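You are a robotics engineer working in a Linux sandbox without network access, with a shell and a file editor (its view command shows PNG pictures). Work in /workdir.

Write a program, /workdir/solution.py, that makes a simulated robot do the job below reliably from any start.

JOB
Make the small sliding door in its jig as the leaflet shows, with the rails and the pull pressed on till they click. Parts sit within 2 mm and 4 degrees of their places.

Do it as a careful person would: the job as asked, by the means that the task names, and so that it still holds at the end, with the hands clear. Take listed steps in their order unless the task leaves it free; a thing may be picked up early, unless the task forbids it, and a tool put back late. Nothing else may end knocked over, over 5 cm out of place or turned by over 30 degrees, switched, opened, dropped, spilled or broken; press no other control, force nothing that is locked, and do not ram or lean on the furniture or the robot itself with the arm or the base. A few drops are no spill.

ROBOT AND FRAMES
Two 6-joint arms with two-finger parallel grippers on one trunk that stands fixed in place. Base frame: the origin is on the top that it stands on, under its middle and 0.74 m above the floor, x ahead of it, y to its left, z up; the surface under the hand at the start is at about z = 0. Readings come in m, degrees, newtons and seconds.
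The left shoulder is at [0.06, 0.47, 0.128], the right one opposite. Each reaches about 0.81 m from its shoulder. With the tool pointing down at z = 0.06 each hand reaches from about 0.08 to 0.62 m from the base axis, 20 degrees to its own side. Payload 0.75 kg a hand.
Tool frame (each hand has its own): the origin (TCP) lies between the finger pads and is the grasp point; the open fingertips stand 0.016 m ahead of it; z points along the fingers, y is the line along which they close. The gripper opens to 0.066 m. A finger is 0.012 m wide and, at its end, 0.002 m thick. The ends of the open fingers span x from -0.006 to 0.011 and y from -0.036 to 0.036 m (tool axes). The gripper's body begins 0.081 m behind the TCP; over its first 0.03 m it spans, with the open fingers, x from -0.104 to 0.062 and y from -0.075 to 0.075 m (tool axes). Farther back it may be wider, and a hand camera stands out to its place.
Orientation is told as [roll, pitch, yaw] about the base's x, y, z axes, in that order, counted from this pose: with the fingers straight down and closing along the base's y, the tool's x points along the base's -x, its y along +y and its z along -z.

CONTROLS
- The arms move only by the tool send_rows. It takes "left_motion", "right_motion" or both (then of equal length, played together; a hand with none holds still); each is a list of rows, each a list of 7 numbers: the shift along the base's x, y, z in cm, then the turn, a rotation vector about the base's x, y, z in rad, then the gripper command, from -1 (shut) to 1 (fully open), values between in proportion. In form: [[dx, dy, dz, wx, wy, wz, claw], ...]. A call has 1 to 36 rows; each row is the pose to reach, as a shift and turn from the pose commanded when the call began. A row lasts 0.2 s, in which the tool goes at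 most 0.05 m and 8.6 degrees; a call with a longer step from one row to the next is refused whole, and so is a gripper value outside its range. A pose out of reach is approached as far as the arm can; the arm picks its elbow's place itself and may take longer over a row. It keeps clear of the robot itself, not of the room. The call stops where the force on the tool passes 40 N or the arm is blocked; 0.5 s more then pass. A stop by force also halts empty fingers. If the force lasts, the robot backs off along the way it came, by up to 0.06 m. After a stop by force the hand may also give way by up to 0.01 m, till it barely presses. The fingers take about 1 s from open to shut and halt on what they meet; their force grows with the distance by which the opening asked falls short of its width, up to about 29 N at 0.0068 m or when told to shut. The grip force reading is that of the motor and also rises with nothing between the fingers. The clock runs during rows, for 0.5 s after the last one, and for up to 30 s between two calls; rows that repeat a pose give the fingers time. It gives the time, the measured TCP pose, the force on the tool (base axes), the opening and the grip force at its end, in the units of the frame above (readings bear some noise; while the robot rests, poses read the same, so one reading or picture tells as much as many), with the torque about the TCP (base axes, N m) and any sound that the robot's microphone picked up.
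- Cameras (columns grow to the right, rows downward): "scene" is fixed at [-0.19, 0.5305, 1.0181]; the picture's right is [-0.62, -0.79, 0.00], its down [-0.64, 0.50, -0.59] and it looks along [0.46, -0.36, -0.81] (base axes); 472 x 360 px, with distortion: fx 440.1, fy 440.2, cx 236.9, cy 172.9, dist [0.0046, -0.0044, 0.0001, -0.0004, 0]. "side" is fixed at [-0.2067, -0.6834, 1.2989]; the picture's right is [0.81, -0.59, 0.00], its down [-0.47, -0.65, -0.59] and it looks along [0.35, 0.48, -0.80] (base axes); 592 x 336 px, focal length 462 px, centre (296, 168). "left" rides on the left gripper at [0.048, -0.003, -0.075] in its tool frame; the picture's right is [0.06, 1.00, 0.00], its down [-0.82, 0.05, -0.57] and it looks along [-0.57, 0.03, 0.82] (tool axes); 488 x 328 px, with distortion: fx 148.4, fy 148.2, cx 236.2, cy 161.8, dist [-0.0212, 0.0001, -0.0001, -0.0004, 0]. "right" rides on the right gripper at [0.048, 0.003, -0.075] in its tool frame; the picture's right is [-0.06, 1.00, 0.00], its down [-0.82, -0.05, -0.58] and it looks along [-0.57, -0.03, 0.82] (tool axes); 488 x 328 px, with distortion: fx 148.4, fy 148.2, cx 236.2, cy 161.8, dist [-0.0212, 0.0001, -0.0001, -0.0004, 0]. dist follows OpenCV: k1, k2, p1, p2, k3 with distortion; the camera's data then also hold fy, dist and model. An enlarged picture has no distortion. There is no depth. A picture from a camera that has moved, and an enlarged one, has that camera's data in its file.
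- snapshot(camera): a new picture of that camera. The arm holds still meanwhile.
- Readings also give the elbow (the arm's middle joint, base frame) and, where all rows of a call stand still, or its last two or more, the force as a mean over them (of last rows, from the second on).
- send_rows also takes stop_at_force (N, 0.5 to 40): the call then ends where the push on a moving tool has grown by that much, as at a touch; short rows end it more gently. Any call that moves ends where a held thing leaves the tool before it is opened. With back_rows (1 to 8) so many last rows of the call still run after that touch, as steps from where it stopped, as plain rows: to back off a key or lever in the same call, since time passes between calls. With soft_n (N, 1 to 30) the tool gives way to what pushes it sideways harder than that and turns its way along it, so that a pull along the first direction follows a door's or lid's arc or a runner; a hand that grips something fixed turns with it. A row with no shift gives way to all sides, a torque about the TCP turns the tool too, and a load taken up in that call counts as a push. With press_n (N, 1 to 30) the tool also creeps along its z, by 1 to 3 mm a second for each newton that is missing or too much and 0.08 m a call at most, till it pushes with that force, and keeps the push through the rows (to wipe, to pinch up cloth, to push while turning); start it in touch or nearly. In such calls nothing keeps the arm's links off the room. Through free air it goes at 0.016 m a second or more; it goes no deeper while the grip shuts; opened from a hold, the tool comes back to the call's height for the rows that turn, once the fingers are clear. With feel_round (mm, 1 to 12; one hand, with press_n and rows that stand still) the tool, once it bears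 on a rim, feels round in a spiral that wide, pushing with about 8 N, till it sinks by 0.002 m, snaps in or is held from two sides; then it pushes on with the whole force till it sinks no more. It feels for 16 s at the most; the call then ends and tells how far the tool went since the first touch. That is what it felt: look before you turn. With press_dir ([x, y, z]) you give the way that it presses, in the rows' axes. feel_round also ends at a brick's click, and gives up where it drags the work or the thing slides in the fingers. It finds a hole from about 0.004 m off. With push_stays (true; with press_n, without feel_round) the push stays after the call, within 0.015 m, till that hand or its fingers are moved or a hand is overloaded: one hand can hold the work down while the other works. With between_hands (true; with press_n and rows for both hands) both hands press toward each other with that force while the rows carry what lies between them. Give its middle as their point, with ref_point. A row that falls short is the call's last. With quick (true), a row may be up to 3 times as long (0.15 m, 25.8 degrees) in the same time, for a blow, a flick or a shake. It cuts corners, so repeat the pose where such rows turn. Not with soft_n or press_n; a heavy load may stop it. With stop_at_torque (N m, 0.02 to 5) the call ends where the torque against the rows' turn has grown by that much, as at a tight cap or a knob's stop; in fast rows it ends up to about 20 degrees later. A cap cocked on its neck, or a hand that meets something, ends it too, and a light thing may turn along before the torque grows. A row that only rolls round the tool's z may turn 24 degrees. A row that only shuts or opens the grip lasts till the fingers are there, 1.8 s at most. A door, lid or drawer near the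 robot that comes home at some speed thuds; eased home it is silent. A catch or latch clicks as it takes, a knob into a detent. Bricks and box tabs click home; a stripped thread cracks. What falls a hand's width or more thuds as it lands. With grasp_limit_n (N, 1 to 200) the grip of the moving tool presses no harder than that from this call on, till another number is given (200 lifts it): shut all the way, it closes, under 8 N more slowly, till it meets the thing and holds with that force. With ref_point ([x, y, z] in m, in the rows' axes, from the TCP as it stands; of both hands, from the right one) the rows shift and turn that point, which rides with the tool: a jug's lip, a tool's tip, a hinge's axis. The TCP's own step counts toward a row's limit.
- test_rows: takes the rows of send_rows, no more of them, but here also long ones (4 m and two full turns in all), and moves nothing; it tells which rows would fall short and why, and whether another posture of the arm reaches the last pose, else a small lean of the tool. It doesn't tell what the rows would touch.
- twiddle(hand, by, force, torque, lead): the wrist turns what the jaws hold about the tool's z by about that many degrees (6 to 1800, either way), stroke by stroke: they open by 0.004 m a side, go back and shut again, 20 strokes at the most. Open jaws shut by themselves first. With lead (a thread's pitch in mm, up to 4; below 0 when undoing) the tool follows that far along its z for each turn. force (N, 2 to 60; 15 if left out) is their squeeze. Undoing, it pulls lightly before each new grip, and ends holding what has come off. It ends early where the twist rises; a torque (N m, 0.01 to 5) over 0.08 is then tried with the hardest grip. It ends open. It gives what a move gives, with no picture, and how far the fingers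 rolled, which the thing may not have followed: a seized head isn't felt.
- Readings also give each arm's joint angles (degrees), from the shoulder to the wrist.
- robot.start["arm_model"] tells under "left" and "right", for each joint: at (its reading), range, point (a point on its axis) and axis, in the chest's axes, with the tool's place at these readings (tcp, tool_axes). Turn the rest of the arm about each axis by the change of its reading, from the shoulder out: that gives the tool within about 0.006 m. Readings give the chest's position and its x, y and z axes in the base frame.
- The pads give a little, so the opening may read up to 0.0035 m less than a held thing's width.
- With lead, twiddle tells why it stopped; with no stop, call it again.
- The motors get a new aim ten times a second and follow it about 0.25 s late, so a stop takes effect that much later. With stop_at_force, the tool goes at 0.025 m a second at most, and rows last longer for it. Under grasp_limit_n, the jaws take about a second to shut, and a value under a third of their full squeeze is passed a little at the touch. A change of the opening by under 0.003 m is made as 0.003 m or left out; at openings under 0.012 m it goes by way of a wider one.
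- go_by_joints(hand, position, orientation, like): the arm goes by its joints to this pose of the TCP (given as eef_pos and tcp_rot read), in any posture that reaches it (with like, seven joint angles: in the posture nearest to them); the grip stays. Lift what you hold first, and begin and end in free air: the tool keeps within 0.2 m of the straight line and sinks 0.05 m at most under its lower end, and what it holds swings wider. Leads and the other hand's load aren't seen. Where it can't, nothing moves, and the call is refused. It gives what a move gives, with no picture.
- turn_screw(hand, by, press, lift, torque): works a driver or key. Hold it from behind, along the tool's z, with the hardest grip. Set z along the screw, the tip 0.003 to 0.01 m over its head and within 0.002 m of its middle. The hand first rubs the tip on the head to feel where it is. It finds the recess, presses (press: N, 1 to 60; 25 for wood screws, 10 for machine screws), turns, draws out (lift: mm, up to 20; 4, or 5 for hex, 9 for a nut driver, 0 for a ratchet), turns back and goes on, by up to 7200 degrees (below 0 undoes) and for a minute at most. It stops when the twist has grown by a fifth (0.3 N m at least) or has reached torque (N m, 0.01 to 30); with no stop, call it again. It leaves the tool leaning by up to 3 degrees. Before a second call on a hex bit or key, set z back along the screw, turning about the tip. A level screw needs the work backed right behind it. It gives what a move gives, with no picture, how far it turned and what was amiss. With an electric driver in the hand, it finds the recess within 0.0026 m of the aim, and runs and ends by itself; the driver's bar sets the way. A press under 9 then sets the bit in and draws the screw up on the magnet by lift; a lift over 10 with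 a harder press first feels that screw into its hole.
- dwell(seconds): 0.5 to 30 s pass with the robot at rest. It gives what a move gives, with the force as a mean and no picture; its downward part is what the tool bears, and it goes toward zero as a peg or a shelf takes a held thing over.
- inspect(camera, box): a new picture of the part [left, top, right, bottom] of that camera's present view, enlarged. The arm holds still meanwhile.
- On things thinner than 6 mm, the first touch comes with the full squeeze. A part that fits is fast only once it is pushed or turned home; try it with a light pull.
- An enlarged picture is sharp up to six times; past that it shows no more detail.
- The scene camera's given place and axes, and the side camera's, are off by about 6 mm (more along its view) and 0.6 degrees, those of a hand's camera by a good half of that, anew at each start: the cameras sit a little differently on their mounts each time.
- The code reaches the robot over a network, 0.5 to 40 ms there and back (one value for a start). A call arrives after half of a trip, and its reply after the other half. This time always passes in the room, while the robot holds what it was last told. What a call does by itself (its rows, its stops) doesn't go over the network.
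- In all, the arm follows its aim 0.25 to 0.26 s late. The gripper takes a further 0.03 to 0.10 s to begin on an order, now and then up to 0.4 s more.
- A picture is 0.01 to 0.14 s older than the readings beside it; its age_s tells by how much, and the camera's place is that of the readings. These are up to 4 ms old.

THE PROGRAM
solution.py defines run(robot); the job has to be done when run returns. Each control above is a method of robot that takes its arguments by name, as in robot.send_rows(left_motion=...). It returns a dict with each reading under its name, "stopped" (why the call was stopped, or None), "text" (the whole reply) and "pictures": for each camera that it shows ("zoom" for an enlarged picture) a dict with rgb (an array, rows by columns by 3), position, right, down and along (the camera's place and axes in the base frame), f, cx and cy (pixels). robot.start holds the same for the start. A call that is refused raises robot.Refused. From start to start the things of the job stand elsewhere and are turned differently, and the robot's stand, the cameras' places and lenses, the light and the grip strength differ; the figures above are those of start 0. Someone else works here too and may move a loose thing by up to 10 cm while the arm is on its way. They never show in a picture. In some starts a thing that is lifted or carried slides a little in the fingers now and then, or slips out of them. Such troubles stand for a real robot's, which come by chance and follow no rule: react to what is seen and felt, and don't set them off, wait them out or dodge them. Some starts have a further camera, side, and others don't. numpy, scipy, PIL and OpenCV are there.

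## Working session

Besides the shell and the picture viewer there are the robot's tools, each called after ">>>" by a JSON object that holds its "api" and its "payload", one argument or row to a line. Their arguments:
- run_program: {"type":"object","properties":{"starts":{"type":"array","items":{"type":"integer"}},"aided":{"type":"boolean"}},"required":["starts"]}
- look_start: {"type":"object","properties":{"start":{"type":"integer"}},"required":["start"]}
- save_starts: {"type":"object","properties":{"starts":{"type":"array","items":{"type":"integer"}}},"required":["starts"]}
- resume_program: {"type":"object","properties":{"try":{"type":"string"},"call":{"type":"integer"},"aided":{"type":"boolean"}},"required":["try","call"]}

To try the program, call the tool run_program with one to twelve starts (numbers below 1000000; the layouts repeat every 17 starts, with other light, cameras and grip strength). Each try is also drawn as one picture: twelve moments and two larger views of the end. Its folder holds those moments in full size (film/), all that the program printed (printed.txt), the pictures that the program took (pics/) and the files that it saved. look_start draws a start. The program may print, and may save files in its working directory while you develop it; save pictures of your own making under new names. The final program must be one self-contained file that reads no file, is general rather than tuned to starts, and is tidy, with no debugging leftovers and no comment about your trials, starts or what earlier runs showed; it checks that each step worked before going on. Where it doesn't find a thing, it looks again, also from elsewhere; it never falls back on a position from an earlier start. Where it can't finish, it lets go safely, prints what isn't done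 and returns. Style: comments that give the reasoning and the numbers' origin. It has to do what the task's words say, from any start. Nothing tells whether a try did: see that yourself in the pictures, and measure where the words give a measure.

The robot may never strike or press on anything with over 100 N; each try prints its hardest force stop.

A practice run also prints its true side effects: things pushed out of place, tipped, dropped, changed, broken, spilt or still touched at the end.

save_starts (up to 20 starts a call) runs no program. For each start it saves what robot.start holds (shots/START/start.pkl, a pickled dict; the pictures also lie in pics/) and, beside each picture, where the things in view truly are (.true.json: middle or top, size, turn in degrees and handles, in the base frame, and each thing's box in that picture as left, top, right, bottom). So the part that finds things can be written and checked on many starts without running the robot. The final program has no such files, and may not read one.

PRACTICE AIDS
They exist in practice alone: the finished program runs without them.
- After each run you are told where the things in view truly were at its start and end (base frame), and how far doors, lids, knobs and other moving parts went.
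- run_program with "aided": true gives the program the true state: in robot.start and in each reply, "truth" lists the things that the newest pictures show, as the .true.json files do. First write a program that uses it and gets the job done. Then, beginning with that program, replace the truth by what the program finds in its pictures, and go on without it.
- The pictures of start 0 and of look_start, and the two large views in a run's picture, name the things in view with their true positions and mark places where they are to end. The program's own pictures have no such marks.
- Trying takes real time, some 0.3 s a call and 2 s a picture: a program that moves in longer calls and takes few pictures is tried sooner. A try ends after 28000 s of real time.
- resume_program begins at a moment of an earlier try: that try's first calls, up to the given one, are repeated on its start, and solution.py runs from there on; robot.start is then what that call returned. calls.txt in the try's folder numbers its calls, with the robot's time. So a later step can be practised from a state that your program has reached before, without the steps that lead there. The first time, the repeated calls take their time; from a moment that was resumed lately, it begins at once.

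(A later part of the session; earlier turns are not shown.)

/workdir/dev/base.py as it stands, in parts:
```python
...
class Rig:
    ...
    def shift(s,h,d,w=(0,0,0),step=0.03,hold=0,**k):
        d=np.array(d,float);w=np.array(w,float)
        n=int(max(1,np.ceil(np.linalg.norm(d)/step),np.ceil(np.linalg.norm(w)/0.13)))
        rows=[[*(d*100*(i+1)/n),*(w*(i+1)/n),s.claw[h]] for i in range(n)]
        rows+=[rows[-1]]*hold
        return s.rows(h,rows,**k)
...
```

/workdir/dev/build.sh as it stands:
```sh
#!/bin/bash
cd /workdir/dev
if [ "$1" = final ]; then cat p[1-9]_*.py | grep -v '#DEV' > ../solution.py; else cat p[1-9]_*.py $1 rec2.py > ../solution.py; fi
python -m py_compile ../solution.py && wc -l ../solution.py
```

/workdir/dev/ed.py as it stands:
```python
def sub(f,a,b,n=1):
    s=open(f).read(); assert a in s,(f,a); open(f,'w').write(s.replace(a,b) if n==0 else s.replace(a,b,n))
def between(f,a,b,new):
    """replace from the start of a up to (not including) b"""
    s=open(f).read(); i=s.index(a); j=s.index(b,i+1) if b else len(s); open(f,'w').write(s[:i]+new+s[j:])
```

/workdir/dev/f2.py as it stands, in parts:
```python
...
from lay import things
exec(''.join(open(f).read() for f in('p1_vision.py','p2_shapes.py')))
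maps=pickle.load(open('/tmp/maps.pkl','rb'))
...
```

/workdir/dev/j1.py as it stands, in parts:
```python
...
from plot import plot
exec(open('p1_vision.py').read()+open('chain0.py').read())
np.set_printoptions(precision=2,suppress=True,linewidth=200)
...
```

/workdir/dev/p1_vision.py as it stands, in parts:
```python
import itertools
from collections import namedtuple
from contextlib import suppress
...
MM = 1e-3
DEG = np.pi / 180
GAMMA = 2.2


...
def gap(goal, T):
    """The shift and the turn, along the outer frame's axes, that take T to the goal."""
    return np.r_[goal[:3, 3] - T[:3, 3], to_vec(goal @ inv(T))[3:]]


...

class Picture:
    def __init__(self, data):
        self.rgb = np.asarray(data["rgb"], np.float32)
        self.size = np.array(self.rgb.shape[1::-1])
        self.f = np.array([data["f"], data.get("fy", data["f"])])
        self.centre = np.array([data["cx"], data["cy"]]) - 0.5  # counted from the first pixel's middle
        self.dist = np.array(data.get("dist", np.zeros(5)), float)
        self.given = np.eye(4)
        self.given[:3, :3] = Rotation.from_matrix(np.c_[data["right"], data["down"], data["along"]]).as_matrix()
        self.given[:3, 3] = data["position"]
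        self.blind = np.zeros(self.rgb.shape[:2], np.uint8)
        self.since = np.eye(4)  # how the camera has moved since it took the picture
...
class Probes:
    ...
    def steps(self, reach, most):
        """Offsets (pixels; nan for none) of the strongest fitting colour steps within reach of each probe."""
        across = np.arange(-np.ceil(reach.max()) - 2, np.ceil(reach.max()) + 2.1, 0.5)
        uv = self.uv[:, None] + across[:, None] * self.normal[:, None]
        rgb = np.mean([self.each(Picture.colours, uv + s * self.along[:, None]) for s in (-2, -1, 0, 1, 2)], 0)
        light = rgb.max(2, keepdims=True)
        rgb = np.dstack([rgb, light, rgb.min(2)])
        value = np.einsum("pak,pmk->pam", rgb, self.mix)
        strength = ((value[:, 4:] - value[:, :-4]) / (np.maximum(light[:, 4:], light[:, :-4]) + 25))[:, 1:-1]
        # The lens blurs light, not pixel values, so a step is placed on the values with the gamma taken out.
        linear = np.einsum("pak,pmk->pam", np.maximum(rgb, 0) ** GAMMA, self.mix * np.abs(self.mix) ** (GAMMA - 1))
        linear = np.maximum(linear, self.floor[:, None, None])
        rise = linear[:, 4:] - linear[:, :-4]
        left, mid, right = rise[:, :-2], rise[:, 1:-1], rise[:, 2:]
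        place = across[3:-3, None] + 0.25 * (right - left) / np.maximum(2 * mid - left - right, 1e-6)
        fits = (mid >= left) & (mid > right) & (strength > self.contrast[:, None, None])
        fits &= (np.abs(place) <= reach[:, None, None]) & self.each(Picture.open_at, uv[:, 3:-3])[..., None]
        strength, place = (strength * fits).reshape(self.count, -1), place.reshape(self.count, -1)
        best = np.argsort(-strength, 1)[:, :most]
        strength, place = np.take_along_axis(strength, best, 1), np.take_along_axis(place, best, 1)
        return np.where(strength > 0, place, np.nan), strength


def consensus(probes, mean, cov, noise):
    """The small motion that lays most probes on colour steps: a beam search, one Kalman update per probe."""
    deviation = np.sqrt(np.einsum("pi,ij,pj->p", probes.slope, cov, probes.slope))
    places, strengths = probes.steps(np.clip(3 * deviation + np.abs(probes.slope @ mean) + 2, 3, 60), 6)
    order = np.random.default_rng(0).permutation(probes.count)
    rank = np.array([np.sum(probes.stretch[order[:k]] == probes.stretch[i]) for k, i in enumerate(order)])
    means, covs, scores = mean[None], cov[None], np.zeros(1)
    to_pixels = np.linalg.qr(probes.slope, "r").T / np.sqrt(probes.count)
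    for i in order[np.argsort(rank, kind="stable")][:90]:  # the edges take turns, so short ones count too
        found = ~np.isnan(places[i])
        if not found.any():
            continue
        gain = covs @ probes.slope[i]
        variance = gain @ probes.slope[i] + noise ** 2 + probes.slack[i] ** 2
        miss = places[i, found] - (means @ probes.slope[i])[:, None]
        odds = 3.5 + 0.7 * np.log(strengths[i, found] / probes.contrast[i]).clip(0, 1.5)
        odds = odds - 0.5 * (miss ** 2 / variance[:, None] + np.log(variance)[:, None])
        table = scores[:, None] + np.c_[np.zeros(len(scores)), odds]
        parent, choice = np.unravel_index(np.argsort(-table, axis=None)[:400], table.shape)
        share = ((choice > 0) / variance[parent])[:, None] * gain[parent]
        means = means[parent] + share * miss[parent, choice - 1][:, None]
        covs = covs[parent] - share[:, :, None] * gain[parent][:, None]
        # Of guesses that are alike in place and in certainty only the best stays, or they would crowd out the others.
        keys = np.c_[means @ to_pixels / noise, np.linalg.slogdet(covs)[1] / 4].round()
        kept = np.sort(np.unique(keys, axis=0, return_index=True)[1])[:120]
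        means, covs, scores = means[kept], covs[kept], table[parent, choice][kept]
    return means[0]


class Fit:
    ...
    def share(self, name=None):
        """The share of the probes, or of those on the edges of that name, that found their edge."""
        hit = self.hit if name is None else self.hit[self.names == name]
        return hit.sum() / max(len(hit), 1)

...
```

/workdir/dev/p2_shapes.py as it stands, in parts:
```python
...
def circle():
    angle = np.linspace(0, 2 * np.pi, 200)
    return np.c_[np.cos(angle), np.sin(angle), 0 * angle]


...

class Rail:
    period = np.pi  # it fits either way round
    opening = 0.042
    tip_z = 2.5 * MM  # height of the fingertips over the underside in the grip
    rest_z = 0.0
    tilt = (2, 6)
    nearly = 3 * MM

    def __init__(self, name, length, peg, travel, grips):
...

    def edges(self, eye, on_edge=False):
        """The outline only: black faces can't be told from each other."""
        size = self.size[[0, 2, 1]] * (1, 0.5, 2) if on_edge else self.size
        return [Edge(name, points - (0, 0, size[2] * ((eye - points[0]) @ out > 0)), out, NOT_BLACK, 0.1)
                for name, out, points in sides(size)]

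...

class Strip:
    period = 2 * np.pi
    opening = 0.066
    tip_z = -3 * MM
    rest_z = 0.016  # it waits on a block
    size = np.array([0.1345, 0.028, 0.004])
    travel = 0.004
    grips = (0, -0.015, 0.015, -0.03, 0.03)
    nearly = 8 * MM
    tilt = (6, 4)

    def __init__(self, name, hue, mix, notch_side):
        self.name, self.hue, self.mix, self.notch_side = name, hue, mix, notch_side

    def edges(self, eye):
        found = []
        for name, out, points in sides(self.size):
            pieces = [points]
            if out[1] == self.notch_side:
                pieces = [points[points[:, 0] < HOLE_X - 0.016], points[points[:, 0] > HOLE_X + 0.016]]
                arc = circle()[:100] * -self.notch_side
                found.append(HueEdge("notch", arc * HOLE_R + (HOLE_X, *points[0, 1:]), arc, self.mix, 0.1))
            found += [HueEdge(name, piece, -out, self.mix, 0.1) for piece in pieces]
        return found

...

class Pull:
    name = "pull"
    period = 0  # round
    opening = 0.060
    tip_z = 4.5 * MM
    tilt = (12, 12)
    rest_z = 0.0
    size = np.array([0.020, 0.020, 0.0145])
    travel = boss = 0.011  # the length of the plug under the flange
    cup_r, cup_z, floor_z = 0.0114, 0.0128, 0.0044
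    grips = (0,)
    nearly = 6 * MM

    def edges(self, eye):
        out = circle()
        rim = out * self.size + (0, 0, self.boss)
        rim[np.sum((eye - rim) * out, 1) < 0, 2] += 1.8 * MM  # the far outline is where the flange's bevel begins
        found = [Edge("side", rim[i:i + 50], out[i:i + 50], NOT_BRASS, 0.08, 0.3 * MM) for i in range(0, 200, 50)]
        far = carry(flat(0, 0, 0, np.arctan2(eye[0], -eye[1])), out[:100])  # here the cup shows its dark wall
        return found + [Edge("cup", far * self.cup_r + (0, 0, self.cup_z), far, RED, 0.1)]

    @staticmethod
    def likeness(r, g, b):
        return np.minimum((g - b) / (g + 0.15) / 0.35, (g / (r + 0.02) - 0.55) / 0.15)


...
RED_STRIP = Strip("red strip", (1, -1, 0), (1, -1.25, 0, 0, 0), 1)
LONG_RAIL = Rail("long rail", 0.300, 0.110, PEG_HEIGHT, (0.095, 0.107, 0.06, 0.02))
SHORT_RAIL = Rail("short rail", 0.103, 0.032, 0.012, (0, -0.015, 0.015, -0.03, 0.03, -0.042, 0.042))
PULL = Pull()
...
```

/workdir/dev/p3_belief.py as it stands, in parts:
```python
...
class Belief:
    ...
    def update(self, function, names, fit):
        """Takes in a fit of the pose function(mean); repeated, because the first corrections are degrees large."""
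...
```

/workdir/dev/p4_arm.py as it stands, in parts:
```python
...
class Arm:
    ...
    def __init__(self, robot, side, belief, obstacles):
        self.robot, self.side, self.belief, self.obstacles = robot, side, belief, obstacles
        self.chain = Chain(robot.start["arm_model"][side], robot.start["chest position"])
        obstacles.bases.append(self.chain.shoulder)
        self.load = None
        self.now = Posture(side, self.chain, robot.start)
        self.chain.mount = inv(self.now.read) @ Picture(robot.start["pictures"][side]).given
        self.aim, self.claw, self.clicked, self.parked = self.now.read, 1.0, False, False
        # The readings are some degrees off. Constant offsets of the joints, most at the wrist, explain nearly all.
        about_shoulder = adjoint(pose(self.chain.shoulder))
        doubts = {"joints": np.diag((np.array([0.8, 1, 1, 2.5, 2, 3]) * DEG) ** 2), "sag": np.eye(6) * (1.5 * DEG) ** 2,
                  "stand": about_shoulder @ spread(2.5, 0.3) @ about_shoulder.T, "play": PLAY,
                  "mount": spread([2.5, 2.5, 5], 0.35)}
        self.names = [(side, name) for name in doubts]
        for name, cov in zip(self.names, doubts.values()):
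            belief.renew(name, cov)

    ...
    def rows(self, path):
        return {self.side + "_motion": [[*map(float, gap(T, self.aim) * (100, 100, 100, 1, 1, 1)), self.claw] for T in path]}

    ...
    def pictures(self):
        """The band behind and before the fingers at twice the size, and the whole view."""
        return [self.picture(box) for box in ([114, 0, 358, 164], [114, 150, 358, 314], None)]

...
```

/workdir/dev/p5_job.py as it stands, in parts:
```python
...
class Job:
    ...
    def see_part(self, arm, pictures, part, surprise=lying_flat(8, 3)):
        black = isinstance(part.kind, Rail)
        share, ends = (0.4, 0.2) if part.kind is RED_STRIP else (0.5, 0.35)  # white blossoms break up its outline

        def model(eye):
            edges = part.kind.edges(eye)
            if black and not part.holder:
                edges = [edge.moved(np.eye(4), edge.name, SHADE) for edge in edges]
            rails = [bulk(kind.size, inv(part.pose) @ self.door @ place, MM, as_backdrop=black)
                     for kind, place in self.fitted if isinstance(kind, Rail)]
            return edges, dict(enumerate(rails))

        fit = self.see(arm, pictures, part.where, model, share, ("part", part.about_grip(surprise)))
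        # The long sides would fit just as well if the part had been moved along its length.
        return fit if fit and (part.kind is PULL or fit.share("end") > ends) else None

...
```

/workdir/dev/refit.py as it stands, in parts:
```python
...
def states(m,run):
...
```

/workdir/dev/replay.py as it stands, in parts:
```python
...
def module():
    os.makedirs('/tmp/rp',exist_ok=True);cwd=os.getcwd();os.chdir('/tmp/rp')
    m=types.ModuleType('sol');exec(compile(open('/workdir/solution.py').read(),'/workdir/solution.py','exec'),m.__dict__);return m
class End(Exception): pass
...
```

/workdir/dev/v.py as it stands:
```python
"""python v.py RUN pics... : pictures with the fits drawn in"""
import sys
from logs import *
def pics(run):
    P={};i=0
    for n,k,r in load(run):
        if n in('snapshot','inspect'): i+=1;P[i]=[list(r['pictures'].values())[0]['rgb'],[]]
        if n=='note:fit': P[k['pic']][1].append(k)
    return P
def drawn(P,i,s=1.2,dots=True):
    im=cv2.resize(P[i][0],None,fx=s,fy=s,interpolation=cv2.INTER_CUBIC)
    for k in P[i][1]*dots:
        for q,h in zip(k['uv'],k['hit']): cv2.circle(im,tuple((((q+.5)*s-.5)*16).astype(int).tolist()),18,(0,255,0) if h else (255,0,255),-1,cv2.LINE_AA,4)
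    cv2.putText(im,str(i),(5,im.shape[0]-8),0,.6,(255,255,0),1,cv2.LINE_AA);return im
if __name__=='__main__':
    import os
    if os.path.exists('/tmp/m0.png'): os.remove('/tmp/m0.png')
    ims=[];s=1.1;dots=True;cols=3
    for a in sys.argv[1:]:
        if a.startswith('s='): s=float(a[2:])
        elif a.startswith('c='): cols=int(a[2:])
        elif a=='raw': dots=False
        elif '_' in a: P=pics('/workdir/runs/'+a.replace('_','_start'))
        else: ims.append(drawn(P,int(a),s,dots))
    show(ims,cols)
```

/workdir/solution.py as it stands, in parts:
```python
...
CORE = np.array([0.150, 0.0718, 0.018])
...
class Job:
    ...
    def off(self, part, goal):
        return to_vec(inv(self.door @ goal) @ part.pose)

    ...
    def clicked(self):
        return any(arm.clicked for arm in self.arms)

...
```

```bash
cd /workdir/dev; bash build.sh final; ls ../runs | tail -2; K='onedge|TROUBLE|holes|DONE|gripped' N=30 W=170 ../L 027_57
```

```text
1656 ../solution.py
026_start81
027_start57
c34 p18 holes ratio=0.9979
c64 p24 gripped w=0.019 miss=[-0.4 0.1 -0.3 0.1 0.1 0.3] tip=[0.4 -0.1 2.8]
c120 p30 DONE kind=short rail T=short:280,-121,24,-90,0
c128 p36 holes ratio=0.9877
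c138 p42 TROUBLE why=the short rail has moved T=short:280,-121,24,-90,0
c174 p60 holes ratio=0.9209
c245 p66 TROUBLE why=the short rail stood on its edge T=short:394,-155,6,180,180
c281 p84 holes ratio=0.0655
c309 p90 gripped w=0.019 miss=[0.6 -0.5 -0.1 -0.1 -0.1 0.0] tip=[-15.6 0.5 2.6]
c351 p97 TROUBLE why=the short rail isn't in the fingers as it should be T=short:281,7,79,180,1
c399 p115 holes ratio=1
c426 p121 gripped w=0.019 miss=[-0.4 -0.3 -0.5 -0.1 0.1 -0.1] tip=[0.4 0.3 3.0]
c480 p127 DONE kind=short rail T=short:281,159,24,-90,0
```

```bash
cd /workdir/dev; bash build.sh; grep -E '^c(3[1-5][0-9]) ' ../runs/027_start57/log.txt | grep -v steer | cut -c1-230; OMP_NUM_THREADS=1 python v.py 027_57 93 94 95 96 97 s=0.8 2>&1 | cut -c1-200
```

```text
1752 ../solution.py
c313 p93 t412 fit what=where good=True share=1/1 d=[0.9 -0.3 0.6 -0.2 0.1 -0.5] found={end:16/16 side:56/56}
c313 p93 t412 held tip=[-16.6 0.2 2.0] turn=[-0.1 0.1 -0.5] T=short:389,-158,55,179,178
c340 p93 t443 meet miss=[-0.4 -0.1 -0.2 -0.1 -0.2 -0.1] j=[52.9 6.5 117.1 120.7 48.7 -136.0] g=[49.7 7.7 122.0 129.5 55.9 -144.2]
c351 p97 t462 fit what=where good=True share=1/1 d=[0.0 0.2 -2.0 -0.0 0.2 -0.2] found={side:88/88}
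c351 p97 t462 TROUBLE why=the short rail isn't in the fingers as it should be T=short:281,7,79,180,1
```

View /tmp/m0.png

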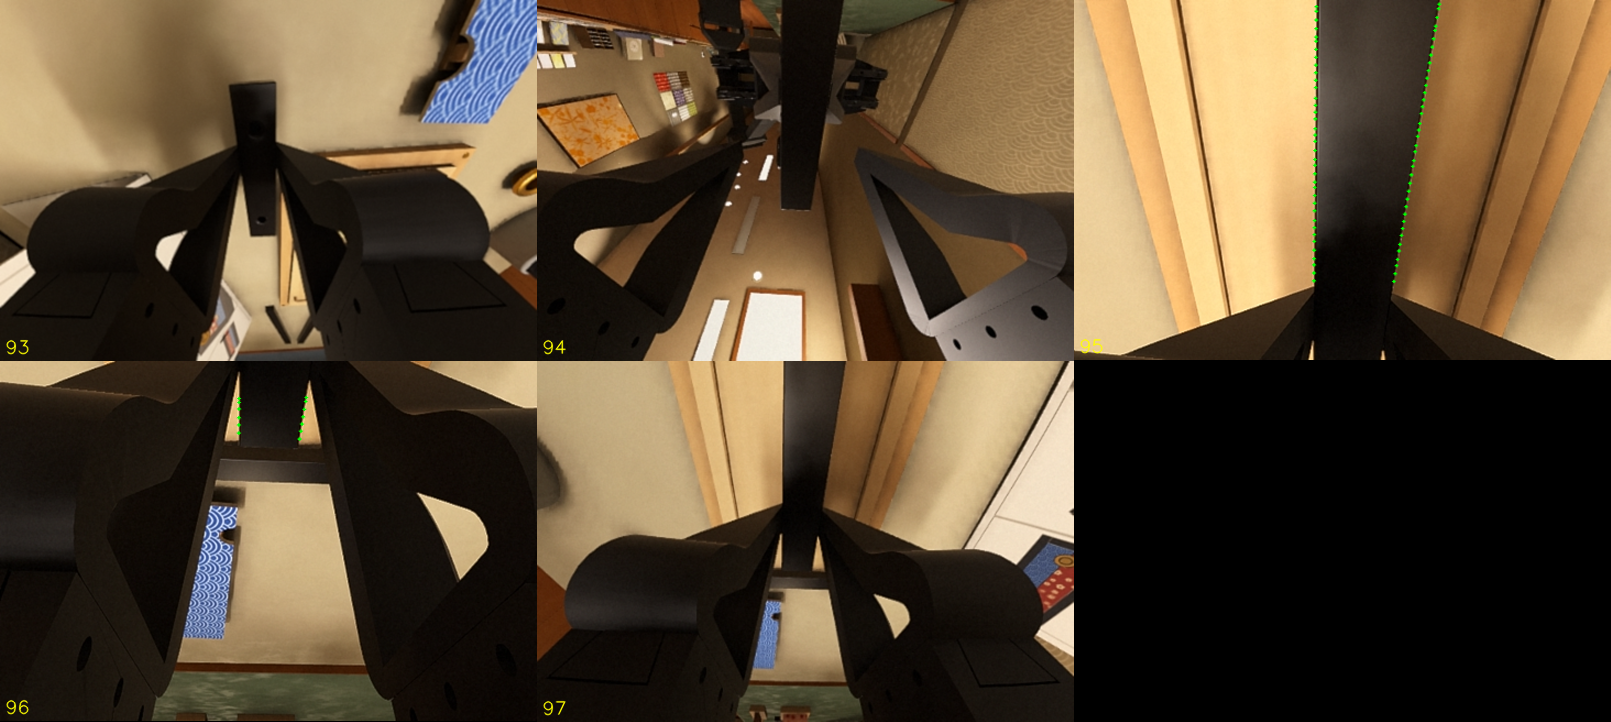

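```bash
cd /workdir/dev; python - <<'EOF'
from ed import *
s=open('p5_job.py').read()
a='''        return fit if fit and (part.kind is PULL or fit.share("end") > ends) else None'''
if a in s: sub('p5_job.py',a,'''        return fit if fit and (np.sum(fit.names == "end") < 4 or fit.share("end") > ends) else None''')
EOF
grep -n 'fit.share("end")' p5_job.py old/v4/p5_job.py | cut -c1-180; bash build.sh; cat > ends2.py <<'EOF'
from refit import *
import warnings;warnings.simplefilter('ignore')
m=module();got={};m.note=lambda name,fit=None,**kw:got.update(fit=fit)
S=collections.defaultdict(list)
for d in sorted(sum((glob.glob(f'/workdir/runs/{r}_*') for r in sys.argv[1:]),[])):
    run=os.path.basename(d).replace('_start','_')
    for label,k,j,arm,part,pics in states(m,run):
        if label.startswith(('door','pull')): continue
        ok=j.see_part(arm,pics(),part,*k['more']);f=got['fit']
        S[label].append((round(f.share('end'),2),int((f.names=='end').sum()),round(f.share(),2),bool(ok),run,k['pic']))
for l,v in sorted(S.items()):
    print(l,len(v),'rejected',sum(not x[3] for x in v),'noend',sum(x[1]<4 for x in v),*[f'{a}/{n}/{s}:{r[4:]}p{p}' for a,n,s,o,r,p in sorted(x for x in v if x[1]>=4)[:6]])
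EOF
(OMP_NUM_THREADS=1 timeout 550 python ends2.py 020 > /tmp/a.txt 2>&1 &  OMP_NUM_THREADS=1 timeout 550 python ends2.py 021 > /tmp/b.txt 2>&1; wait); cut -c1-200 /tmp/a.txt /tmp/b.txt; bash build.sh final
```

```text
p5_job.py:164:        return fit if fit and (np.sum(fit.names == "end") < 4 or fit.share("end") > ends) else None
old/v4/p5_job.py:225:        if not fit or (part.kind.period and fit.share("end") < 0.3):
1752 ../solution.py
blue 79 rejected 15 noend 0 0.0/52/0.0:59p107 0.0/53/0.0:59p341 0.0/54/0.0:59p215 0.0/54/0.0:59p359 0.0/55/0.0:59p125 0.0/55/0.0:59p179
blue-held 24 rejected 0 noend 0 0.77/13/0.82:66p28 0.85/13/0.83:63p31 0.85/13/0.87:65p31 0.85/13/0.88:66p31 0.92/12/0.94:58p31 0.92/13/0.81:65p28
long 75 rejected 1 noend 1 0.3/10/0.57:59p494 0.5/10/0.59:59p497 0.67/9/0.62:64p119 0.67/12/0.69:59p516 0.7/10/0.6:59p510 0.7/10/0.62:59p513
long-held 49 rejected 0 noend 0 0.75/16/0.91:64p113 0.76/17/0.88:61p70 0.76/17/0.91:63p80 0.78/18/0.89:60p162 0.78/18/0.94:60p146 0.79/19/0.9:59p506
red 67 rejected 0 noend 0 0.38/8/0.77:64p50 0.38/8/0.78:64p47 0.45/11/0.8:66p46 0.55/11/0.81:64p86 0.56/9/0.79:66p40 0.56/9/0.83:66p43
red-held 29 rejected 0 noend 0 0.38/13/0.79:58p56 0.54/13/0.72:64p89 0.54/13/0.81:64p56 0.55/11/0.52:69p67 0.55/11/0.8:69p64 0.57/14/0.76:59p89
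short 108 rejected 1 noend 0 0.0/13/0.0:62p97 0.9/20/0.74:59p571 1.0/5/0.61:65p120 1.0/5/1.0:65p123 1.0/6/0.85:69p128 1.0/9/0.68:61p148
short-held 70 rejected 0 noend 0 0.67/18/0.88:61p145 0.9/21/0.97:58p132 0.95/20/0.99:72p122 1.0/9/0.96:69p131 1.0/9/0.99:64p174 1.0/9/1.0:61p160
blue 61 rejected 2 noend 0 0.0/47/0.0:76p109 0.0/51/0.0:76p67 0.88/25/0.9:77p19 0.9/21/0.95:73p22 0.92/25/0.94:77p22 0.93/27/0.91:86p22
blue-held 24 rejected 0 noend 0 0.77/13/0.87:78p28 0.77/13/0.9:78p31 0.79/14/0.86:71p28 0.85/13/0.81:70p31 0.85/13/0.83:71p31 0.85/13/0.95:83p31
long 90 rejected 2 noend 1 0.0/11/0.74:77p254 0.27/11/0.74:83p74 0.6/10/0.78:76p157 0.75/12/0.88:76p160 0.75/12/0.91:76p136 0.8/10/0.71:83p68
long-held 56 rejected 8 noend 0 0.0/16/0.77:77p263 0.0/17/0.77:77p260 0.0/17/0.78:77p257 0.0/17/0.78:83p83 0.0/17/0.78:83p86 0.0/17/0.79:83p80
red 74 rejected 0 noend 0 0.41/56/0.68:76p103 0.44/9/0.81:83p43 0.47/60/0.73:76p85 0.55/11/0.81:83p46 0.56/9/0.81:81p47 0.59/32/0.76:77p220
red-held 35 rejected 0 noend 0 0.55/11/0.63:86p59 0.55/11/0.79:86p56 0.62/13/0.74:78p52 0.62/13/0.78:80p49 0.64/11/0.6:73p59 0.64/11/0.78:73p56
short 143 rejected 2 noend 1 0.0/13/0.0:68p129 0.6/10/0.48:67p145 0.65/20/0.76:71p204 0.73/22/0.78:71p168 0.83/12/0.9:86p136 0.92/12/0.99:71p250
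short-held 93 rejected 0 noend 0 0.73/11/0.97:76p315 0.73/11/0.97:76p318 0.8/10/0.98:76p390 0.89/19/0.98:67p175 0.9/21/0.98:86p115 0.93/15/0.98:71p340
1656 ../solution.py
```

```bash
cd /workdir/dev; mkdir -p old/v6; cp p[1-5]_*.py old/v6/; python - <<'EOF'
from ed import *
f='p1_vision.py'
if not open(f).read().startswith('"""'):
    sub(f,'import itertools\n','''"""Assembles the small sliding door in the leaflet's order: blue strip, red strip, long rails, short rails, pull.

The hands' cameras map the table from above, and each part is then measured from close by: its outline is fitted to the
pictures. The arms' readings are some degrees off, so all fits feed one Kalman filter over the arms' errors and the
poses of the jig and the part. A strip is done when it is seen flat in the recess, a rail or the pull when it has
clicked. After a setback the hands let go, the table is mapped anew and the step is taken again.
"""
import itertools
''')
    sub(f,'GAMMA = 2.2\n','GAMMA = 2.2  # of ordinary 8-bit pictures\n')
    sub(f,'''class Picture:
''','''class Picture:
    """A picture with its lens; `blind` marks the pixels that the fingers cover."""

''')
    sub(f,'''        strength = ((value''','''        # A step is measured over 2 pixels and against the brightness; the 25 keeps the grain of dark spots out.
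        strength = ((value''')
    sub(f,'''        odds = 3.5 + 0.7''','''        # Log odds of a step being the edge: about 30 to 1 for one right on it, and more for a strong one.
        odds = 3.5 + 0.7''')
    f='p2_shapes.py'
    between(f,'class Rail:','    def edges(self, eye, on_edge','''# Each kind of part gives its edges, its likeness to the colours of a table map (1 or more is alike), and these numbers:
#   size     half length, half width and height
#   period   the turn after which it fits again
#   rest_z   the height at which it waits
#   opening  of the fingers as they come down round it: a centimetre of room a side, or all that they have
#   grips    where the fingers may take it, from its middle toward the camera; the best comes first
#   tip_z    the height of the fingertips over its underside in the grip
#   travel   how far over its place it may first touch the door
#   nearly   how near its place it must lie to be pressed or slid home without a new grip
#   tilt     the degrees by which it may slope, about x and y, where it has fallen on something

class Rail:
    """A black lacquered bar with two peg holes underneath, each `peg` from its middle."""

    period = np.pi
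    rest_z = 0.0
    opening = 0.042
    tip_z = 2.5 * MM  # low enough to hold firmly, yet clear of the door when the rail is home
    nearly = 3 * MM  # a peg's radius
    tilt = (2, 6)

    def __init__(self, name, length, peg, travel, grips):
        self.name, self.size = name, np.array([length / 2, 0.010, 0.012])
        self.peg, self.travel, self.grips = peg, travel, grips

''')
    between(f,'class Strip:','    def __init__(self, name, hue','''class Strip:
    """A printed panel that fills half of the recess; the notch in one long side is its half of the pull's hole."""

    size = np.array([0.1345, 0.028, 0.004])
    period = 2 * np.pi
    rest_z = 0.016  # it waits on a block
    opening = 0.066
    grips = (0, -0.015, 0.015, -0.03, 0.03)
    tip_z = -3 * MM  # the pads span its whole thickness even if the hand is a little high
    travel = 0.004
    nearly = 8 * MM
    tilt = (6, 4)

''')
    between(f,'class Pull:','    def edges(self, eye):\n        out = circle()','''class Pull:
    """A brass cup with a flange."""

    name = "pull"
    size = np.array([0.020, 0.020, 0.0145])
    period = 0  # round
    rest_z = 0.0
    opening = 0.060
    grips = (0,)
    tip_z = 4.5 * MM
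    travel = boss = 0.011  # the length of the plug under the flange
    nearly = 6 * MM
    tilt = (12, 12)
    cup_r, cup_z, floor_z = 0.0114, 0.0128, 0.0044  # radius and height of the cup's mouth, height of its floor

''')
    sub(f,'''LONG_RAIL = Rail(''','''# A long rail is best held close to one hole, so that a small turn of the hand hardly moves that hole off its peg.
LONG_RAIL = Rail(''')
    f='p4_arm.py'
    sub(f,"# The readings are some degrees off. Constant offsets of the joints, most at the wrist, explain nearly all.","# The tool lies 2 to 6 degrees from where it is read. That is put down to offsets and sag of the joints.")
    sub(f,'''        return {self.side + "_motion": [[*map(float, gap(T, self.aim) * (100, 100, 100, 1, 1, 1)), self.claw] for T in path]}''','''        units = (100, 100, 100, 1, 1, 1)  # cm and rad
        return {self.side + "_motion": [[*map(float, gap(T, self.aim) * units), self.claw] for T in path]}''')
EOF
bash build.sh final; awk 'length>120{print FNR": "$0}' ../solution.py | cut -c1-170; grep -nE "note\(|\bU\b|keep_map|environ|DEV" ../solution.py; python - <<'EOF'
import ast,re,collections
src=open('/workdir/solution.py').read();t=ast.parse(src)
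names=collections.Counter(re.findall(r'[A-Za-z_]\w*',re.sub(r'#.*','',src)))
defs=set()
for n in ast.walk(t):
    if isinstance(n,(ast.FunctionDef,ast.ClassDef)): defs.add(n.name)
    if isinstance(n,ast.Name) and isinstance(n.ctx,ast.Store): defs.add(n.id)
    if isinstance(n,ast.Attribute) and isinstance(n.ctx,ast.Store): defs.add(n.attr)
    if isinstance(n,ast.arg): defs.add(n.arg)
print('unused',[d for d in defs if names[d]<2])
import builtins
print('undefined',{n.id for n in ast.walk(t) if isinstance(n,ast.Name) and n.id not in defs and not hasattr(builtins,n.id)})
# keyword check
sig=collections.defaultdict(list)
for n in ast.walk(t):
    if isinstance(n,ast.FunctionDef): sig[n.name].append(n.args)
for n in ast.walk(t):
    if isinstance(n,ast.Call):
        name=getattr(n.func,'attr',getattr(n.func,'id',None))
        if name in sig and not ast.unparse(n.func).startswith(('np.','cv2.')) and not any(isinstance(a,ast.Starred) for a in n.args):
            def ok(a):
                ps=[x.arg for x in a.args if x.arg!='self'];kw=[k.arg for k in n.keywords]
                return a.kwarg or (len(n.args)<=len(ps) and all(k in ps for k in kw) and len(n.args)+len(kw)>=len(ps)-len(a.defaults))
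            if not any(map(ok,sig[name])): print('BAD CALL',n.lineno,ast.unparse(n)[:100])
EOF
```

```text
1686 ../solution.py
906:         """The pose, raised till the fingertips and the load are at travelling height even if they droop by 2 degrees."""
1182:         """Fits the door with its jig, so that their edges aren't mixed up; the jig alone then shows the core's shift."""
1191:                     if isinstance(kind, Strip) or (middle[2] > CORE[2] + MM and any(np.abs(middle[:2]) > CORE[:2] - MM)):
1241:                 x, y, z, heading, lean = overview + self.variety.uniform(-1, 1, 5) * (0.02, 0.03, 0, 15, 0) * (not first)
unused []
undefined {'trouble', 'refusal', 'np', 'itertools', 'Rotation', 'namedtuple', 'cv2', 'suppress'}
```

```bash
cd /workdir/dev; python - <<'EOF'
from ed import *
try:
    sub('p4_arm.py','''"""The pose, raised till the fingertips and the load are at travelling height even if they droop by 2 degrees."""''','''"""The pose, raised till fingertips and load are at travelling height even if they droop by 2 degrees."""''')
    f='p5_job.py'
    sub(f,'''"""Fits the door with its jig, so that their edges aren't mixed up; the jig alone then shows the core's shift."""''','''"""Fits the door with its jig, lest their edges be mixed up; the jig alone then shows the core's shift."""''')
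    sub(f,'''                    if isinstance(kind, Strip) or (middle[2] > CORE[2] + MM and any(np.abs(middle[:2]) > CORE[:2] - MM)):
''','''                    stands_out = middle[2] > CORE[2] + MM and any(np.abs(middle[:2]) > CORE[:2] - MM)
                    if isinstance(kind, Strip) or stands_out:
''')
    sub(f,'''                x, y, z, heading, lean = overview + self.variety.uniform(-1, 1, 5) * (0.02, 0.03, 0, 15, 0) * (not first)
''','''                change = self.variety.uniform(-1, 1, 5) * (0.02, 0.03, 0, 15, 0)
                x, y, z, heading, lean = overview if first else overview + change
''')
except AssertionError as e: print('already?',str(e)[:100])
EOF
bash build.sh final; awk 'length>120{print FNR": "$0}' ../solution.py | cut -c1-170; bash build.sh; df -h /workdir | tail -1; du -sh ../runs
```

```text
1688 ../solution.py
1784 ../solution.py
/dev/vda        252G   11G   71G  13% /
8.3G	../runs
```

>>> {"api": "run_program", "payload": {
  "starts": [94,87,88,89,90,91,92,93,95,96,97,98],
  "aided": true
}}

```text
start 94: the program ran to its end; ended at 872 s after 1051 calls; force stops 0; side effects: none; picture: runs/028_start94/film.png
truly, at the start (base frame, m): red blossom strip middle [0.137, 0.25, 0.018], turned -99.0 degrees; blue wave strip middle [0.108, -0.23, 0.018], turned -68.0 degrees; long black rail middle [0.434, 0.218, 0.006], turned 105.0 degrees; short black rail middle [0.452, -0.133, 0.006], turned 5.0 degrees; long black rail middle [0.322, 0.338, 0.006], turned -80.0 degrees; short black rail middle [0.298, -0.308, 0.006], turned 30.0 degrees; brass pull middle [0.283, -0.401, 0.007], turned 72.0 degrees; sliding door core middle [0.281, -0.03, 0.015], turned -90.0 degrees; strip rest middle [0.108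, -0.23, 0.008], turned -67.0 degrees; door leaflet middle [0.618, -0.027, 0.133], turned -91.0 degrees
truly, at the end (base frame, m): red blossom strip middle [0.309, -0.029, 0.016], turned -90.0 degrees; blue wave strip middle [0.252, -0.029, 0.016], turned -90.0 degrees; long black rail middle [0.343, -0.029, 0.024], turned 90.0 degrees; short black rail middle [0.281, 0.111, 0.024], turned 90.0 degrees; long black rail middle [0.219, -0.029, 0.024], turned -90.0 degrees; short black rail middle [0.281, -0.169, 0.024], turned 90.0 degrees; brass pull middle [0.281, 0.066, 0.015], turned 137.0 degrees; strip rest middle [0.137, 0.25, 0.008], turned -101.0 degrees; strip rest middle [0.108, -0.23, 0.008], turned -67.0 degrees
The door is assembled.

start 87: the program ran to its end; ended at 980 s after 1125 calls; force stops 0; side effects: none; picture: runs/028_start87/film.png
truly, at the start (base frame, m): red blossom strip middle [0.259, 0.303, 0.018], turned -101.0 degrees; blue wave strip middle [0.255, -0.351, 0.018], turned -101.0 degrees; long black rail middle [0.453, 0.151, 0.006], turned 88.0 degrees; short black rail middle [0.443, -0.205, 0.006], turned -88.0 degrees; long black rail middle [0.348, 0.321, 0.006], turned -87.0 degrees; short black rail middle [0.092, -0.316, 0.006], turned -124.0 degrees; brass pull middle [0.509, -0.358, 0.007], turned 72.0 degrees; sliding door core middle [0.281, -0.03, 0.015], turned -90.0 degrees; door leaflet middle [0.609, 0.09, 0.133], turned -91.0 degrees
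truly, at the end (base frame, m): red blossom strip middle [0.31, -0.031, 0.016], turned -90.0 degrees; blue wave strip middle [0.253, -0.031, 0.016], turned -90.0 degrees; long black rail middle [0.22, -0.031, 0.024], turned 90.0 degrees; short black rail middle [0.282, -0.171, 0.024], turned -90.0 degrees; long black rail middle [0.344, -0.031, 0.024], turned -90.0 degrees; short black rail middle [0.282, 0.109, 0.024], turned -90.0 degrees; brass pull middle [0.282, 0.064, 0.015], turned 146.0 degrees; strip rest middle [0.255, -0.351, 0.008], turned -100.0 degrees; strip rest middle [0.259, 0.303, 0.008], turned -102.0 degrees
The door is assembled.

start 88: the program ran to its end; ended at 860 s after 1010 calls; force stops 0; side effects: none; picture: runs/028_start88/film.png
truly, at the start (base frame, m): red blossom strip middle [0.098, 0.188, 0.018], turned -108.0 degrees; blue wave strip middle [0.228, -0.374, 0.018], turned -74.0 degrees; long black rail middle [0.442, 0.304, 0.006], turned 93.0 degrees; short black rail middle [0.431, -0.005, 0.006], turned 21.0 degrees; long black rail middle [0.288, 0.341, 0.006], turned 115.0 degrees; short black rail middle [0.389, -0.361, 0.006], turned -166.0 degrees; brass pull middle [0.362, -0.484, 0.007], turned 69.0 degrees; sliding door core middle [0.281, -0.03, 0.015], turned -90.0 degrees; door leaflet middle [0.59, 0.013, 0.133], turned -91.0 degrees; strip rest middle [0.228, -0.374, 0.008], turned -72.0 degrees
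truly, at the end (base frame, m): red blossom strip middle [0.311, -0.031, 0.016], turned -90.0 degrees; blue wave strip middle [0.253, -0.031, 0.016], turned -90.0 degrees; long black rail middle [0.22, -0.031, 0.024], turned 90.0 degrees; short black rail middle [0.282, 0.109, 0.024], turned 90.0 degrees; long black rail middle [0.344, -0.031, 0.024], turned 90.0 degrees; short black rail middle [0.282, -0.171, 0.024], turned -90.0 degrees; brass pull middle [0.282, 0.064, 0.015], turned 154.0 degrees; strip rest middle [0.228, -0.374, 0.008], turned -72.0 degrees; strip rest middle [0.098, 0.188, 0.008], turned -109.0 degrees
Setback: the pull has moved.
The door is assembled.

start 89: the program ran to its end; ended at 869 s after 1043 calls; force stops 0; side effects: none; picture: runs/028_start89/film.png
truly, at the start (base frame, m): red blossom strip middle [0.245, 0.454, 0.018], turned -91.0 degrees; blue wave strip middle [0.177, -0.295, 0.018], turned -71.0 degrees; long black rail middle [0.35, 0.445, 0.006], turned -74.0 degrees; short black rail middle [0.317, -0.205, 0.006], turned -166.0 degrees; long black rail middle [0.131, 0.106, 0.006], turned 83.0 degrees; short black rail middle [0.419, -0.235, 0.006], turned 36.0 degrees; brass pull middle [0.355, -0.384, 0.007], turned 107.0 degrees; strip rest middle [0.245, 0.454, 0.008], turned -92.0 degrees; strip rest middle [0.177, -0.295, 0.008], turned -70.0 degrees; sliding door core middle [0.281, 0.07, 0.015], turned -90.0 degrees; door leaflet middle [0.571, 0.057, 0.133], turned -96.0 degrees
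truly, at the end (base frame, m): red blossom strip middle [0.309, 0.069, 0.016], turned -90.0 degrees; blue wave strip middle [0.252, 0.07, 0.016], turned -90.0 degrees; long black rail middle [0.343, 0.07, 0.024], turned -90.0 degrees; short black rail middle [0.28, 0.209, 0.024], turned -90.0 degrees; long black rail middle [0.219, 0.069, 0.024], turned 90.0 degrees; short black rail middle [0.282, -0.071, 0.024], turned 90.0 degrees; brass pull middle [0.28, 0.164, 0.015], turned 153.0 degrees; strip rest middle [0.245, 0.454, 0.008], turned -92.0 degrees; strip rest middle [0.177, -0.295, 0.008], turned -70.0 degrees
The door is assembled.

start 90: the program ran to its end; ended at 1066 s after 1109 calls; force stops 0; side effects: none; picture: runs/028_start90/film.png
truly, at the start (base frame, m): red blossom strip middle [0.084, 0.168, 0.018], turned -90.0 degrees; blue wave strip middle [0.215, -0.417, 0.018], turned -89.0 degrees; long black rail middle [0.181, 0.288, 0.006], turned -105.0 degrees; short black rail middle [0.341, -0.399, 0.006], turned 145.0 degrees; long black rail middle [0.389, 0.249, 0.006], turned -101.0 degrees; short black rail middle [0.087, -0.201, 0.006], turned -44.0 degrees; brass pull middle [0.437, -0.449, 0.007], turned 81.0 degrees; sliding door core middle [0.281, -0.08, 0.015], turned -90.0 degrees; door leaflet middle [0.553, -0.165, 0.133], turned -86.0 degrees; strip rest middle [0.215, -0.417, 0.008], turned -88.0 degrees
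truly, at the end (base frame, m): red blossom strip middle [0.308, -0.081, 0.016], turned -90.0 degrees; blue wave strip middle [0.251, -0.081, 0.016], turned -90.0 degrees; long black rail middle [0.218, -0.081, 0.024], turned 90.0 degrees; short black rail middle [0.28, 0.059, 0.024], turned 90.0 degrees; long black rail middle [0.342, -0.081, 0.024], turned -90.0 degrees; short black rail middle [0.28, -0.221, 0.024], turned -90.0 degrees; brass pull middle [0.28, 0.014, 0.015], turned 143.0 degrees; strip rest middle [0.214, -0.417, 0.008], turned -88.0 degrees; door leaflet middle [0.553, -0.165, 0.133], turned -86.0 degrees
Setback: the short rail won't go down into its place.
The door is assembled.

start 91: the program ran to its end; ended at 766 s after 908 calls; force stops 0; side effects: none; picture: runs/028_start91/film.png
truly, at the start (base frame, m): red blossom strip middle [0.107, 0.244, 0.018], turned -117.0 degrees; blue wave strip middle [0.228, -0.307, 0.018], turned -94.0 degrees; long black rail middle [0.289, 0.369, 0.006], turned -94.0 degrees; short black rail middle [0.381, -0.177, 0.006], turned -100.0 degrees; long black rail middle [0.365, 0.363, 0.006], turned -80.0 degrees; short black rail middle [0.393, -0.279, 0.006], turned -164.0 degrees; brass pull middle [0.091, -0.1, 0.007], turned 177.0 degrees; sliding door core middle [0.281, 0.02, 0.015], turned -90.0 degrees; door leaflet middle [0.561, 0.084, 0.133], turned -81.0 degrees; strip rest middle [0.107, 0.244, 0.008], turned -118.0 degrees
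truly, at the end (base frame, m): red blossom strip middle [0.308, 0.021, 0.016], turned -90.0 degrees; blue wave strip middle [0.252, 0.021, 0.016], turned -90.0 degrees; long black rail middle [0.218, 0.021, 0.024], turned -90.0 degrees; short black rail middle [0.28, -0.119, 0.024], turned -90.0 degrees; long black rail middle [0.342, 0.021, 0.024], turned -90.0 degrees; short black rail middle [0.28, 0.161, 0.024], turned -90.0 degrees; brass pull middle [0.28, 0.116, 0.015], turned -175.0 degrees; strip rest middle [0.228, -0.306, 0.008], turned -92.0 degrees; strip rest middle [0.107, 0.244, 0.008], turned -118.0 degrees
Setback: the long rail has moved.
The door is assembled.

start 92: the program ran to its end; ended at 796 s after 936 calls; force stops 0; side effects: none; picture: runs/028_start92/film.png
truly, at the start (base frame, m): red blossom strip middle [0.235, 0.402, 0.018], turned -95.0 degrees; blue wave strip middle [0.222, -0.251, 0.018], turned -92.0 degrees; long black rail middle [0.107, 0.168, 0.006], turned 74.0 degrees; short black rail middle [0.34, -0.147, 0.006], turned -151.0 degrees; long black rail middle [0.499, 0.413, 0.006], turned -146.0 degrees; short black rail middle [0.429, -0.189, 0.006], turned 9.0 degrees; brass pull middle [0.096, -0.171, 0.007], turned 68.0 degrees; sliding door core middle [0.281, 0.07, 0.015], turned -90.0 degrees; door leaflet middle [0.604, 0.065, 0.133], turned -85.0 degrees
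truly, at the end (base frame, m): red blossom strip middle [0.31, 0.069, 0.016], turned -90.0 degrees; blue wave strip middle [0.253, 0.069, 0.016], turned -90.0 degrees; long black rail middle [0.22, 0.069, 0.024], turned 90.0 degrees; short black rail middle [0.282, -0.071, 0.024], turned -90.0 degrees; long black rail middle [0.344, 0.069, 0.024], turned 90.0 degrees; short black rail middle [0.282, 0.209, 0.024], turned 90.0 degrees; brass pull middle [0.282, 0.164, 0.015], turned 49.0 degrees; strip rest middle [0.235, 0.402, 0.008], turned -97.0 degrees; strip rest middle [0.222, -0.251, 0.008], turned -91.0 degrees
The door is assembled.

start 93: the program ran to its end; ended at 848 s after 916 calls; force stops 0; side effects: none; picture: runs/028_start93/film.png
truly, at the start (base frame, m): red blossom strip middle [0.135, 0.221, 0.018], turned -86.0 degrees; blue wave strip middle [0.221, -0.365, 0.018], turned -92.0 degrees; long black rail middle [0.283, 0.365, 0.006], turned -92.0 degrees; short black rail middle [0.141, -0.22, 0.006], turned -3.0 degrees; long black rail middle [0.407, 0.308, 0.006], turned -93.0 degrees; short black rail middle [0.34, -0.367, 0.006], turned -124.0 degrees; brass pull middle [0.321, -0.462, 0.007], turned -39.0 degrees; sliding door core middle [0.281, -0.03, 0.015], turned -90.0 degrees; door leaflet middle [0.58, 0.014, 0.133], turned -99.0 degrees; strip rest middle [0.135, 0.221, 0.008], turned -87.0 degrees; strip rest middle [0.221, -0.365, 0.008], turned -90.0 degrees
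truly, at the end (base frame, m): red blossom strip middle [0.308, -0.031, 0.016], turned -90.0 degrees; blue wave strip middle [0.252, -0.031, 0.016], turned -90.0 degrees; long black rail middle [0.218, -0.031, 0.024], turned 90.0 degrees; short black rail middle [0.281, 0.109, 0.024], turned 90.0 degrees; long black rail middle [0.342, -0.031, 0.024], turned -90.0 degrees; short black rail middle [0.28, -0.171, 0.024], turned -90.0 degrees; brass pull middle [0.281, 0.064, 0.015], turned -87.0 degrees; strip rest middle [0.221, -0.365, 0.008], turned -90.0 degrees; strip rest middle [0.135, 0.221, 0.008], turned -87.0 degrees
Setback: the long rail slipped out of the fingers.
Setback: the long rail slipped out of the fingers.
The door is assembled.

start 95: the program ran to its end; ended at 864 s after 1026 calls; force stops 0; side effects: none; picture: runs/028_start95/film.png
truly, at the start (base frame, m): red blossom strip middle [0.292, 0.421, 0.018], turned -103.0 degrees; blue wave strip middle [0.109, -0.194, 0.018], turned -116.0 degrees; long black rail middle [0.11, 0.161, 0.006], turned -84.0 degrees; short black rail middle [0.33, -0.172, 0.006], turned 94.0 degrees; long black rail middle [0.432, 0.356, 0.006], turned -75.0 degrees; short black rail middle [0.432, 0.001, 0.006], turned 142.0 degrees; brass pull middle [0.346, -0.291, 0.007], turned -121.0 degrees; sliding door core middle [0.281, 0.07, 0.015], turned -90.0 degrees
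truly, at the end (base frame, m): red blossom strip middle [0.309, 0.071, 0.016], turned -90.0 degrees; blue wave strip middle [0.252, 0.071, 0.016], turned -90.0 degrees; long black rail middle [0.218, 0.071, 0.024], turned -90.0 degrees; short black rail middle [0.28, -0.069, 0.024], turned 90.0 degrees; long black rail middle [0.342, 0.071, 0.024], turned -90.0 degrees; short black rail middle [0.28, 0.211, 0.024], turned -90.0 degrees; brass pull middle [0.28, 0.166, 0.015], turned -68.0 degrees; strip rest middle [0.292, 0.421, 0.008], turned -104.0 degrees; strip rest middle [0.109, -0.194, 0.008], turned -115.0 degrees
The door is assembled.

start 96: the program ran to its end; ended at 857 s after 974 calls; force stops 0; side effects: none; picture: runs/028_start96/film.png
truly, at the start (base frame, m): red blossom strip middle [0.109, 0.189, 0.018], turned -96.0 degrees; blue wave strip middle [0.222, -0.366, 0.018], turned -91.0 degrees; long black rail middle [0.282, 0.307, 0.006], turned -91.0 degrees; short black rail middle [0.34, -0.395, 0.006], turned -81.0 degrees; long black rail middle [0.414, 0.223, 0.006], turned -98.0 degrees; short black rail middle [0.062, -0.203, 0.006], turned -161.0 degrees; brass pull middle [0.502, -0.273, 0.007], turned 37.0 degrees; sliding door core middle [0.281, -0.03, 0.015], turned -90.0 degrees; door leaflet middle [0.62, 0.001, 0.133], turned -90.0 degrees; strip rest middle [0.222, -0.366, 0.008], turned -89.0 degrees
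truly, at the end (base frame, m): red blossom strip middle [0.308, -0.028, 0.016], turned -90.0 degrees; blue wave strip middle [0.251, -0.029, 0.016], turned -90.0 degrees; long black rail middle [0.342, -0.029, 0.024], turned -90.0 degrees; short black rail middle [0.28, -0.169, 0.024], turned -90.0 degrees; long black rail middle [0.218, -0.029, 0.024], turned -90.0 degrees; short black rail middle [0.28, 0.111, 0.024], turned -90.0 degrees; brass pull middle [0.28, 0.066, 0.015], turned -87.0 degrees; strip rest middle [0.222, -0.366, 0.008], turned -89.0 degrees; strip rest middle [0.109, 0.189, 0.008], turned -98.0 degrees
Setback: the long rail slipped out of the fingers.
The door is assembled.

start 97: the program ran to its end; ended at 762 s after 867 calls; force stops 0; side effects: none; picture: runs/028_start97/film.png
truly, at the start (base frame, m): red blossom strip middle [0.225, 0.326, 0.018], turned -88.0 degrees; blue wave strip middle [0.266, -0.359, 0.018], turned -95.0 degrees; long black rail middle [0.303, 0.35, 0.006], turned -85.0 degrees; short black rail middle [0.104, -0.028, 0.006], turned -175.0 degrees; long black rail middle [0.093, 0.246, 0.006], turned -113.0 degrees; short black rail middle [0.419, -0.428, 0.006], turned -27.0 degrees; brass pull middle [0.058, -0.286, 0.007], turned 7.0 degrees; strip rest middle [0.266, -0.359, 0.008], turned -94.0 degrees; strip rest middle [0.225, 0.326, 0.008], turned -90.0 degrees
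truly, at the end (base frame, m): red blossom strip middle [0.309, -0.029, 0.016], turned -90.0 degrees; blue wave strip middle [0.251, -0.029, 0.016], turned -90.0 degrees; long black rail middle [0.218, -0.029, 0.024], turned -90.0 degrees; short black rail middle [0.28, 0.111, 0.024], turned -90.0 degrees; long black rail middle [0.342, -0.029, 0.024], turned 90.0 degrees; short black rail middle [0.28, -0.169, 0.024], turned 90.0 degrees; brass pull middle [0.28, 0.066, 0.015], turned -13.0 degrees; strip rest middle [0.266, -0.359, 0.008], turned -94.0 degrees; strip rest middle [0.225, 0.326, 0.008], turned -90.0 degrees
The door is assembled.

start 98: the program ran to its end; ended at 918 s after 1037 calls; force stops 0; side effects: none; picture: runs/028_start98/film.png
truly, at the start (base frame, m): red blossom strip middle [0.14, 0.276, 0.018], turned -117.0 degrees; blue wave strip middle [0.255, -0.367, 0.018], turned -90.0 degrees; long black rail middle [0.312, 0.318, 0.006], turned 99.0 degrees; short black rail middle [0.378, -0.259, 0.006], turned -9.0 degrees; long black rail middle [0.428, 0.224, 0.006], turned 72.0 degrees; short black rail middle [0.448, -0.359, 0.006], turned -88.0 degrees; brass pull middle [0.011, -0.332, 0.007], turned -16.0 degrees; sliding door core middle [0.281, -0.03, 0.015], turned -90.0 degrees; strip rest middle [0.14, 0.276, 0.008], turned -118.0 degrees; door leaflet middle [0.61, 0.02, 0.133], turned -89.0 degrees; strip rest middle [0.255, -0.367, 0.008], turned -89.0 degrees
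truly, at the end (base frame, m): red blossom strip middle [0.308, -0.029, 0.016], turned -90.0 degrees; blue wave strip middle [0.251, -0.03, 0.016], turned -90.0 degrees; long black rail middle [0.342, -0.029, 0.024], turned 90.0 degrees; short black rail middle [0.28, 0.111, 0.024], turned 90.0 degrees; long black rail middle [0.218, -0.029, 0.024], turned 90.0 degrees; short black rail middle [0.28, -0.169, 0.024], turned -90.0 degrees; brass pull middle [0.28, 0.066, 0.015], turned -97.0 degrees; strip rest middle [0.255, -0.367, 0.008], turned -89.0 degrees; strip rest middle [0.14, 0.276, 0.008], turned -118.0 degrees
Setback: the red strip slipped out of the fingers.
Setback: the long rail slipped out of the fingers.
The door is assembled.
```

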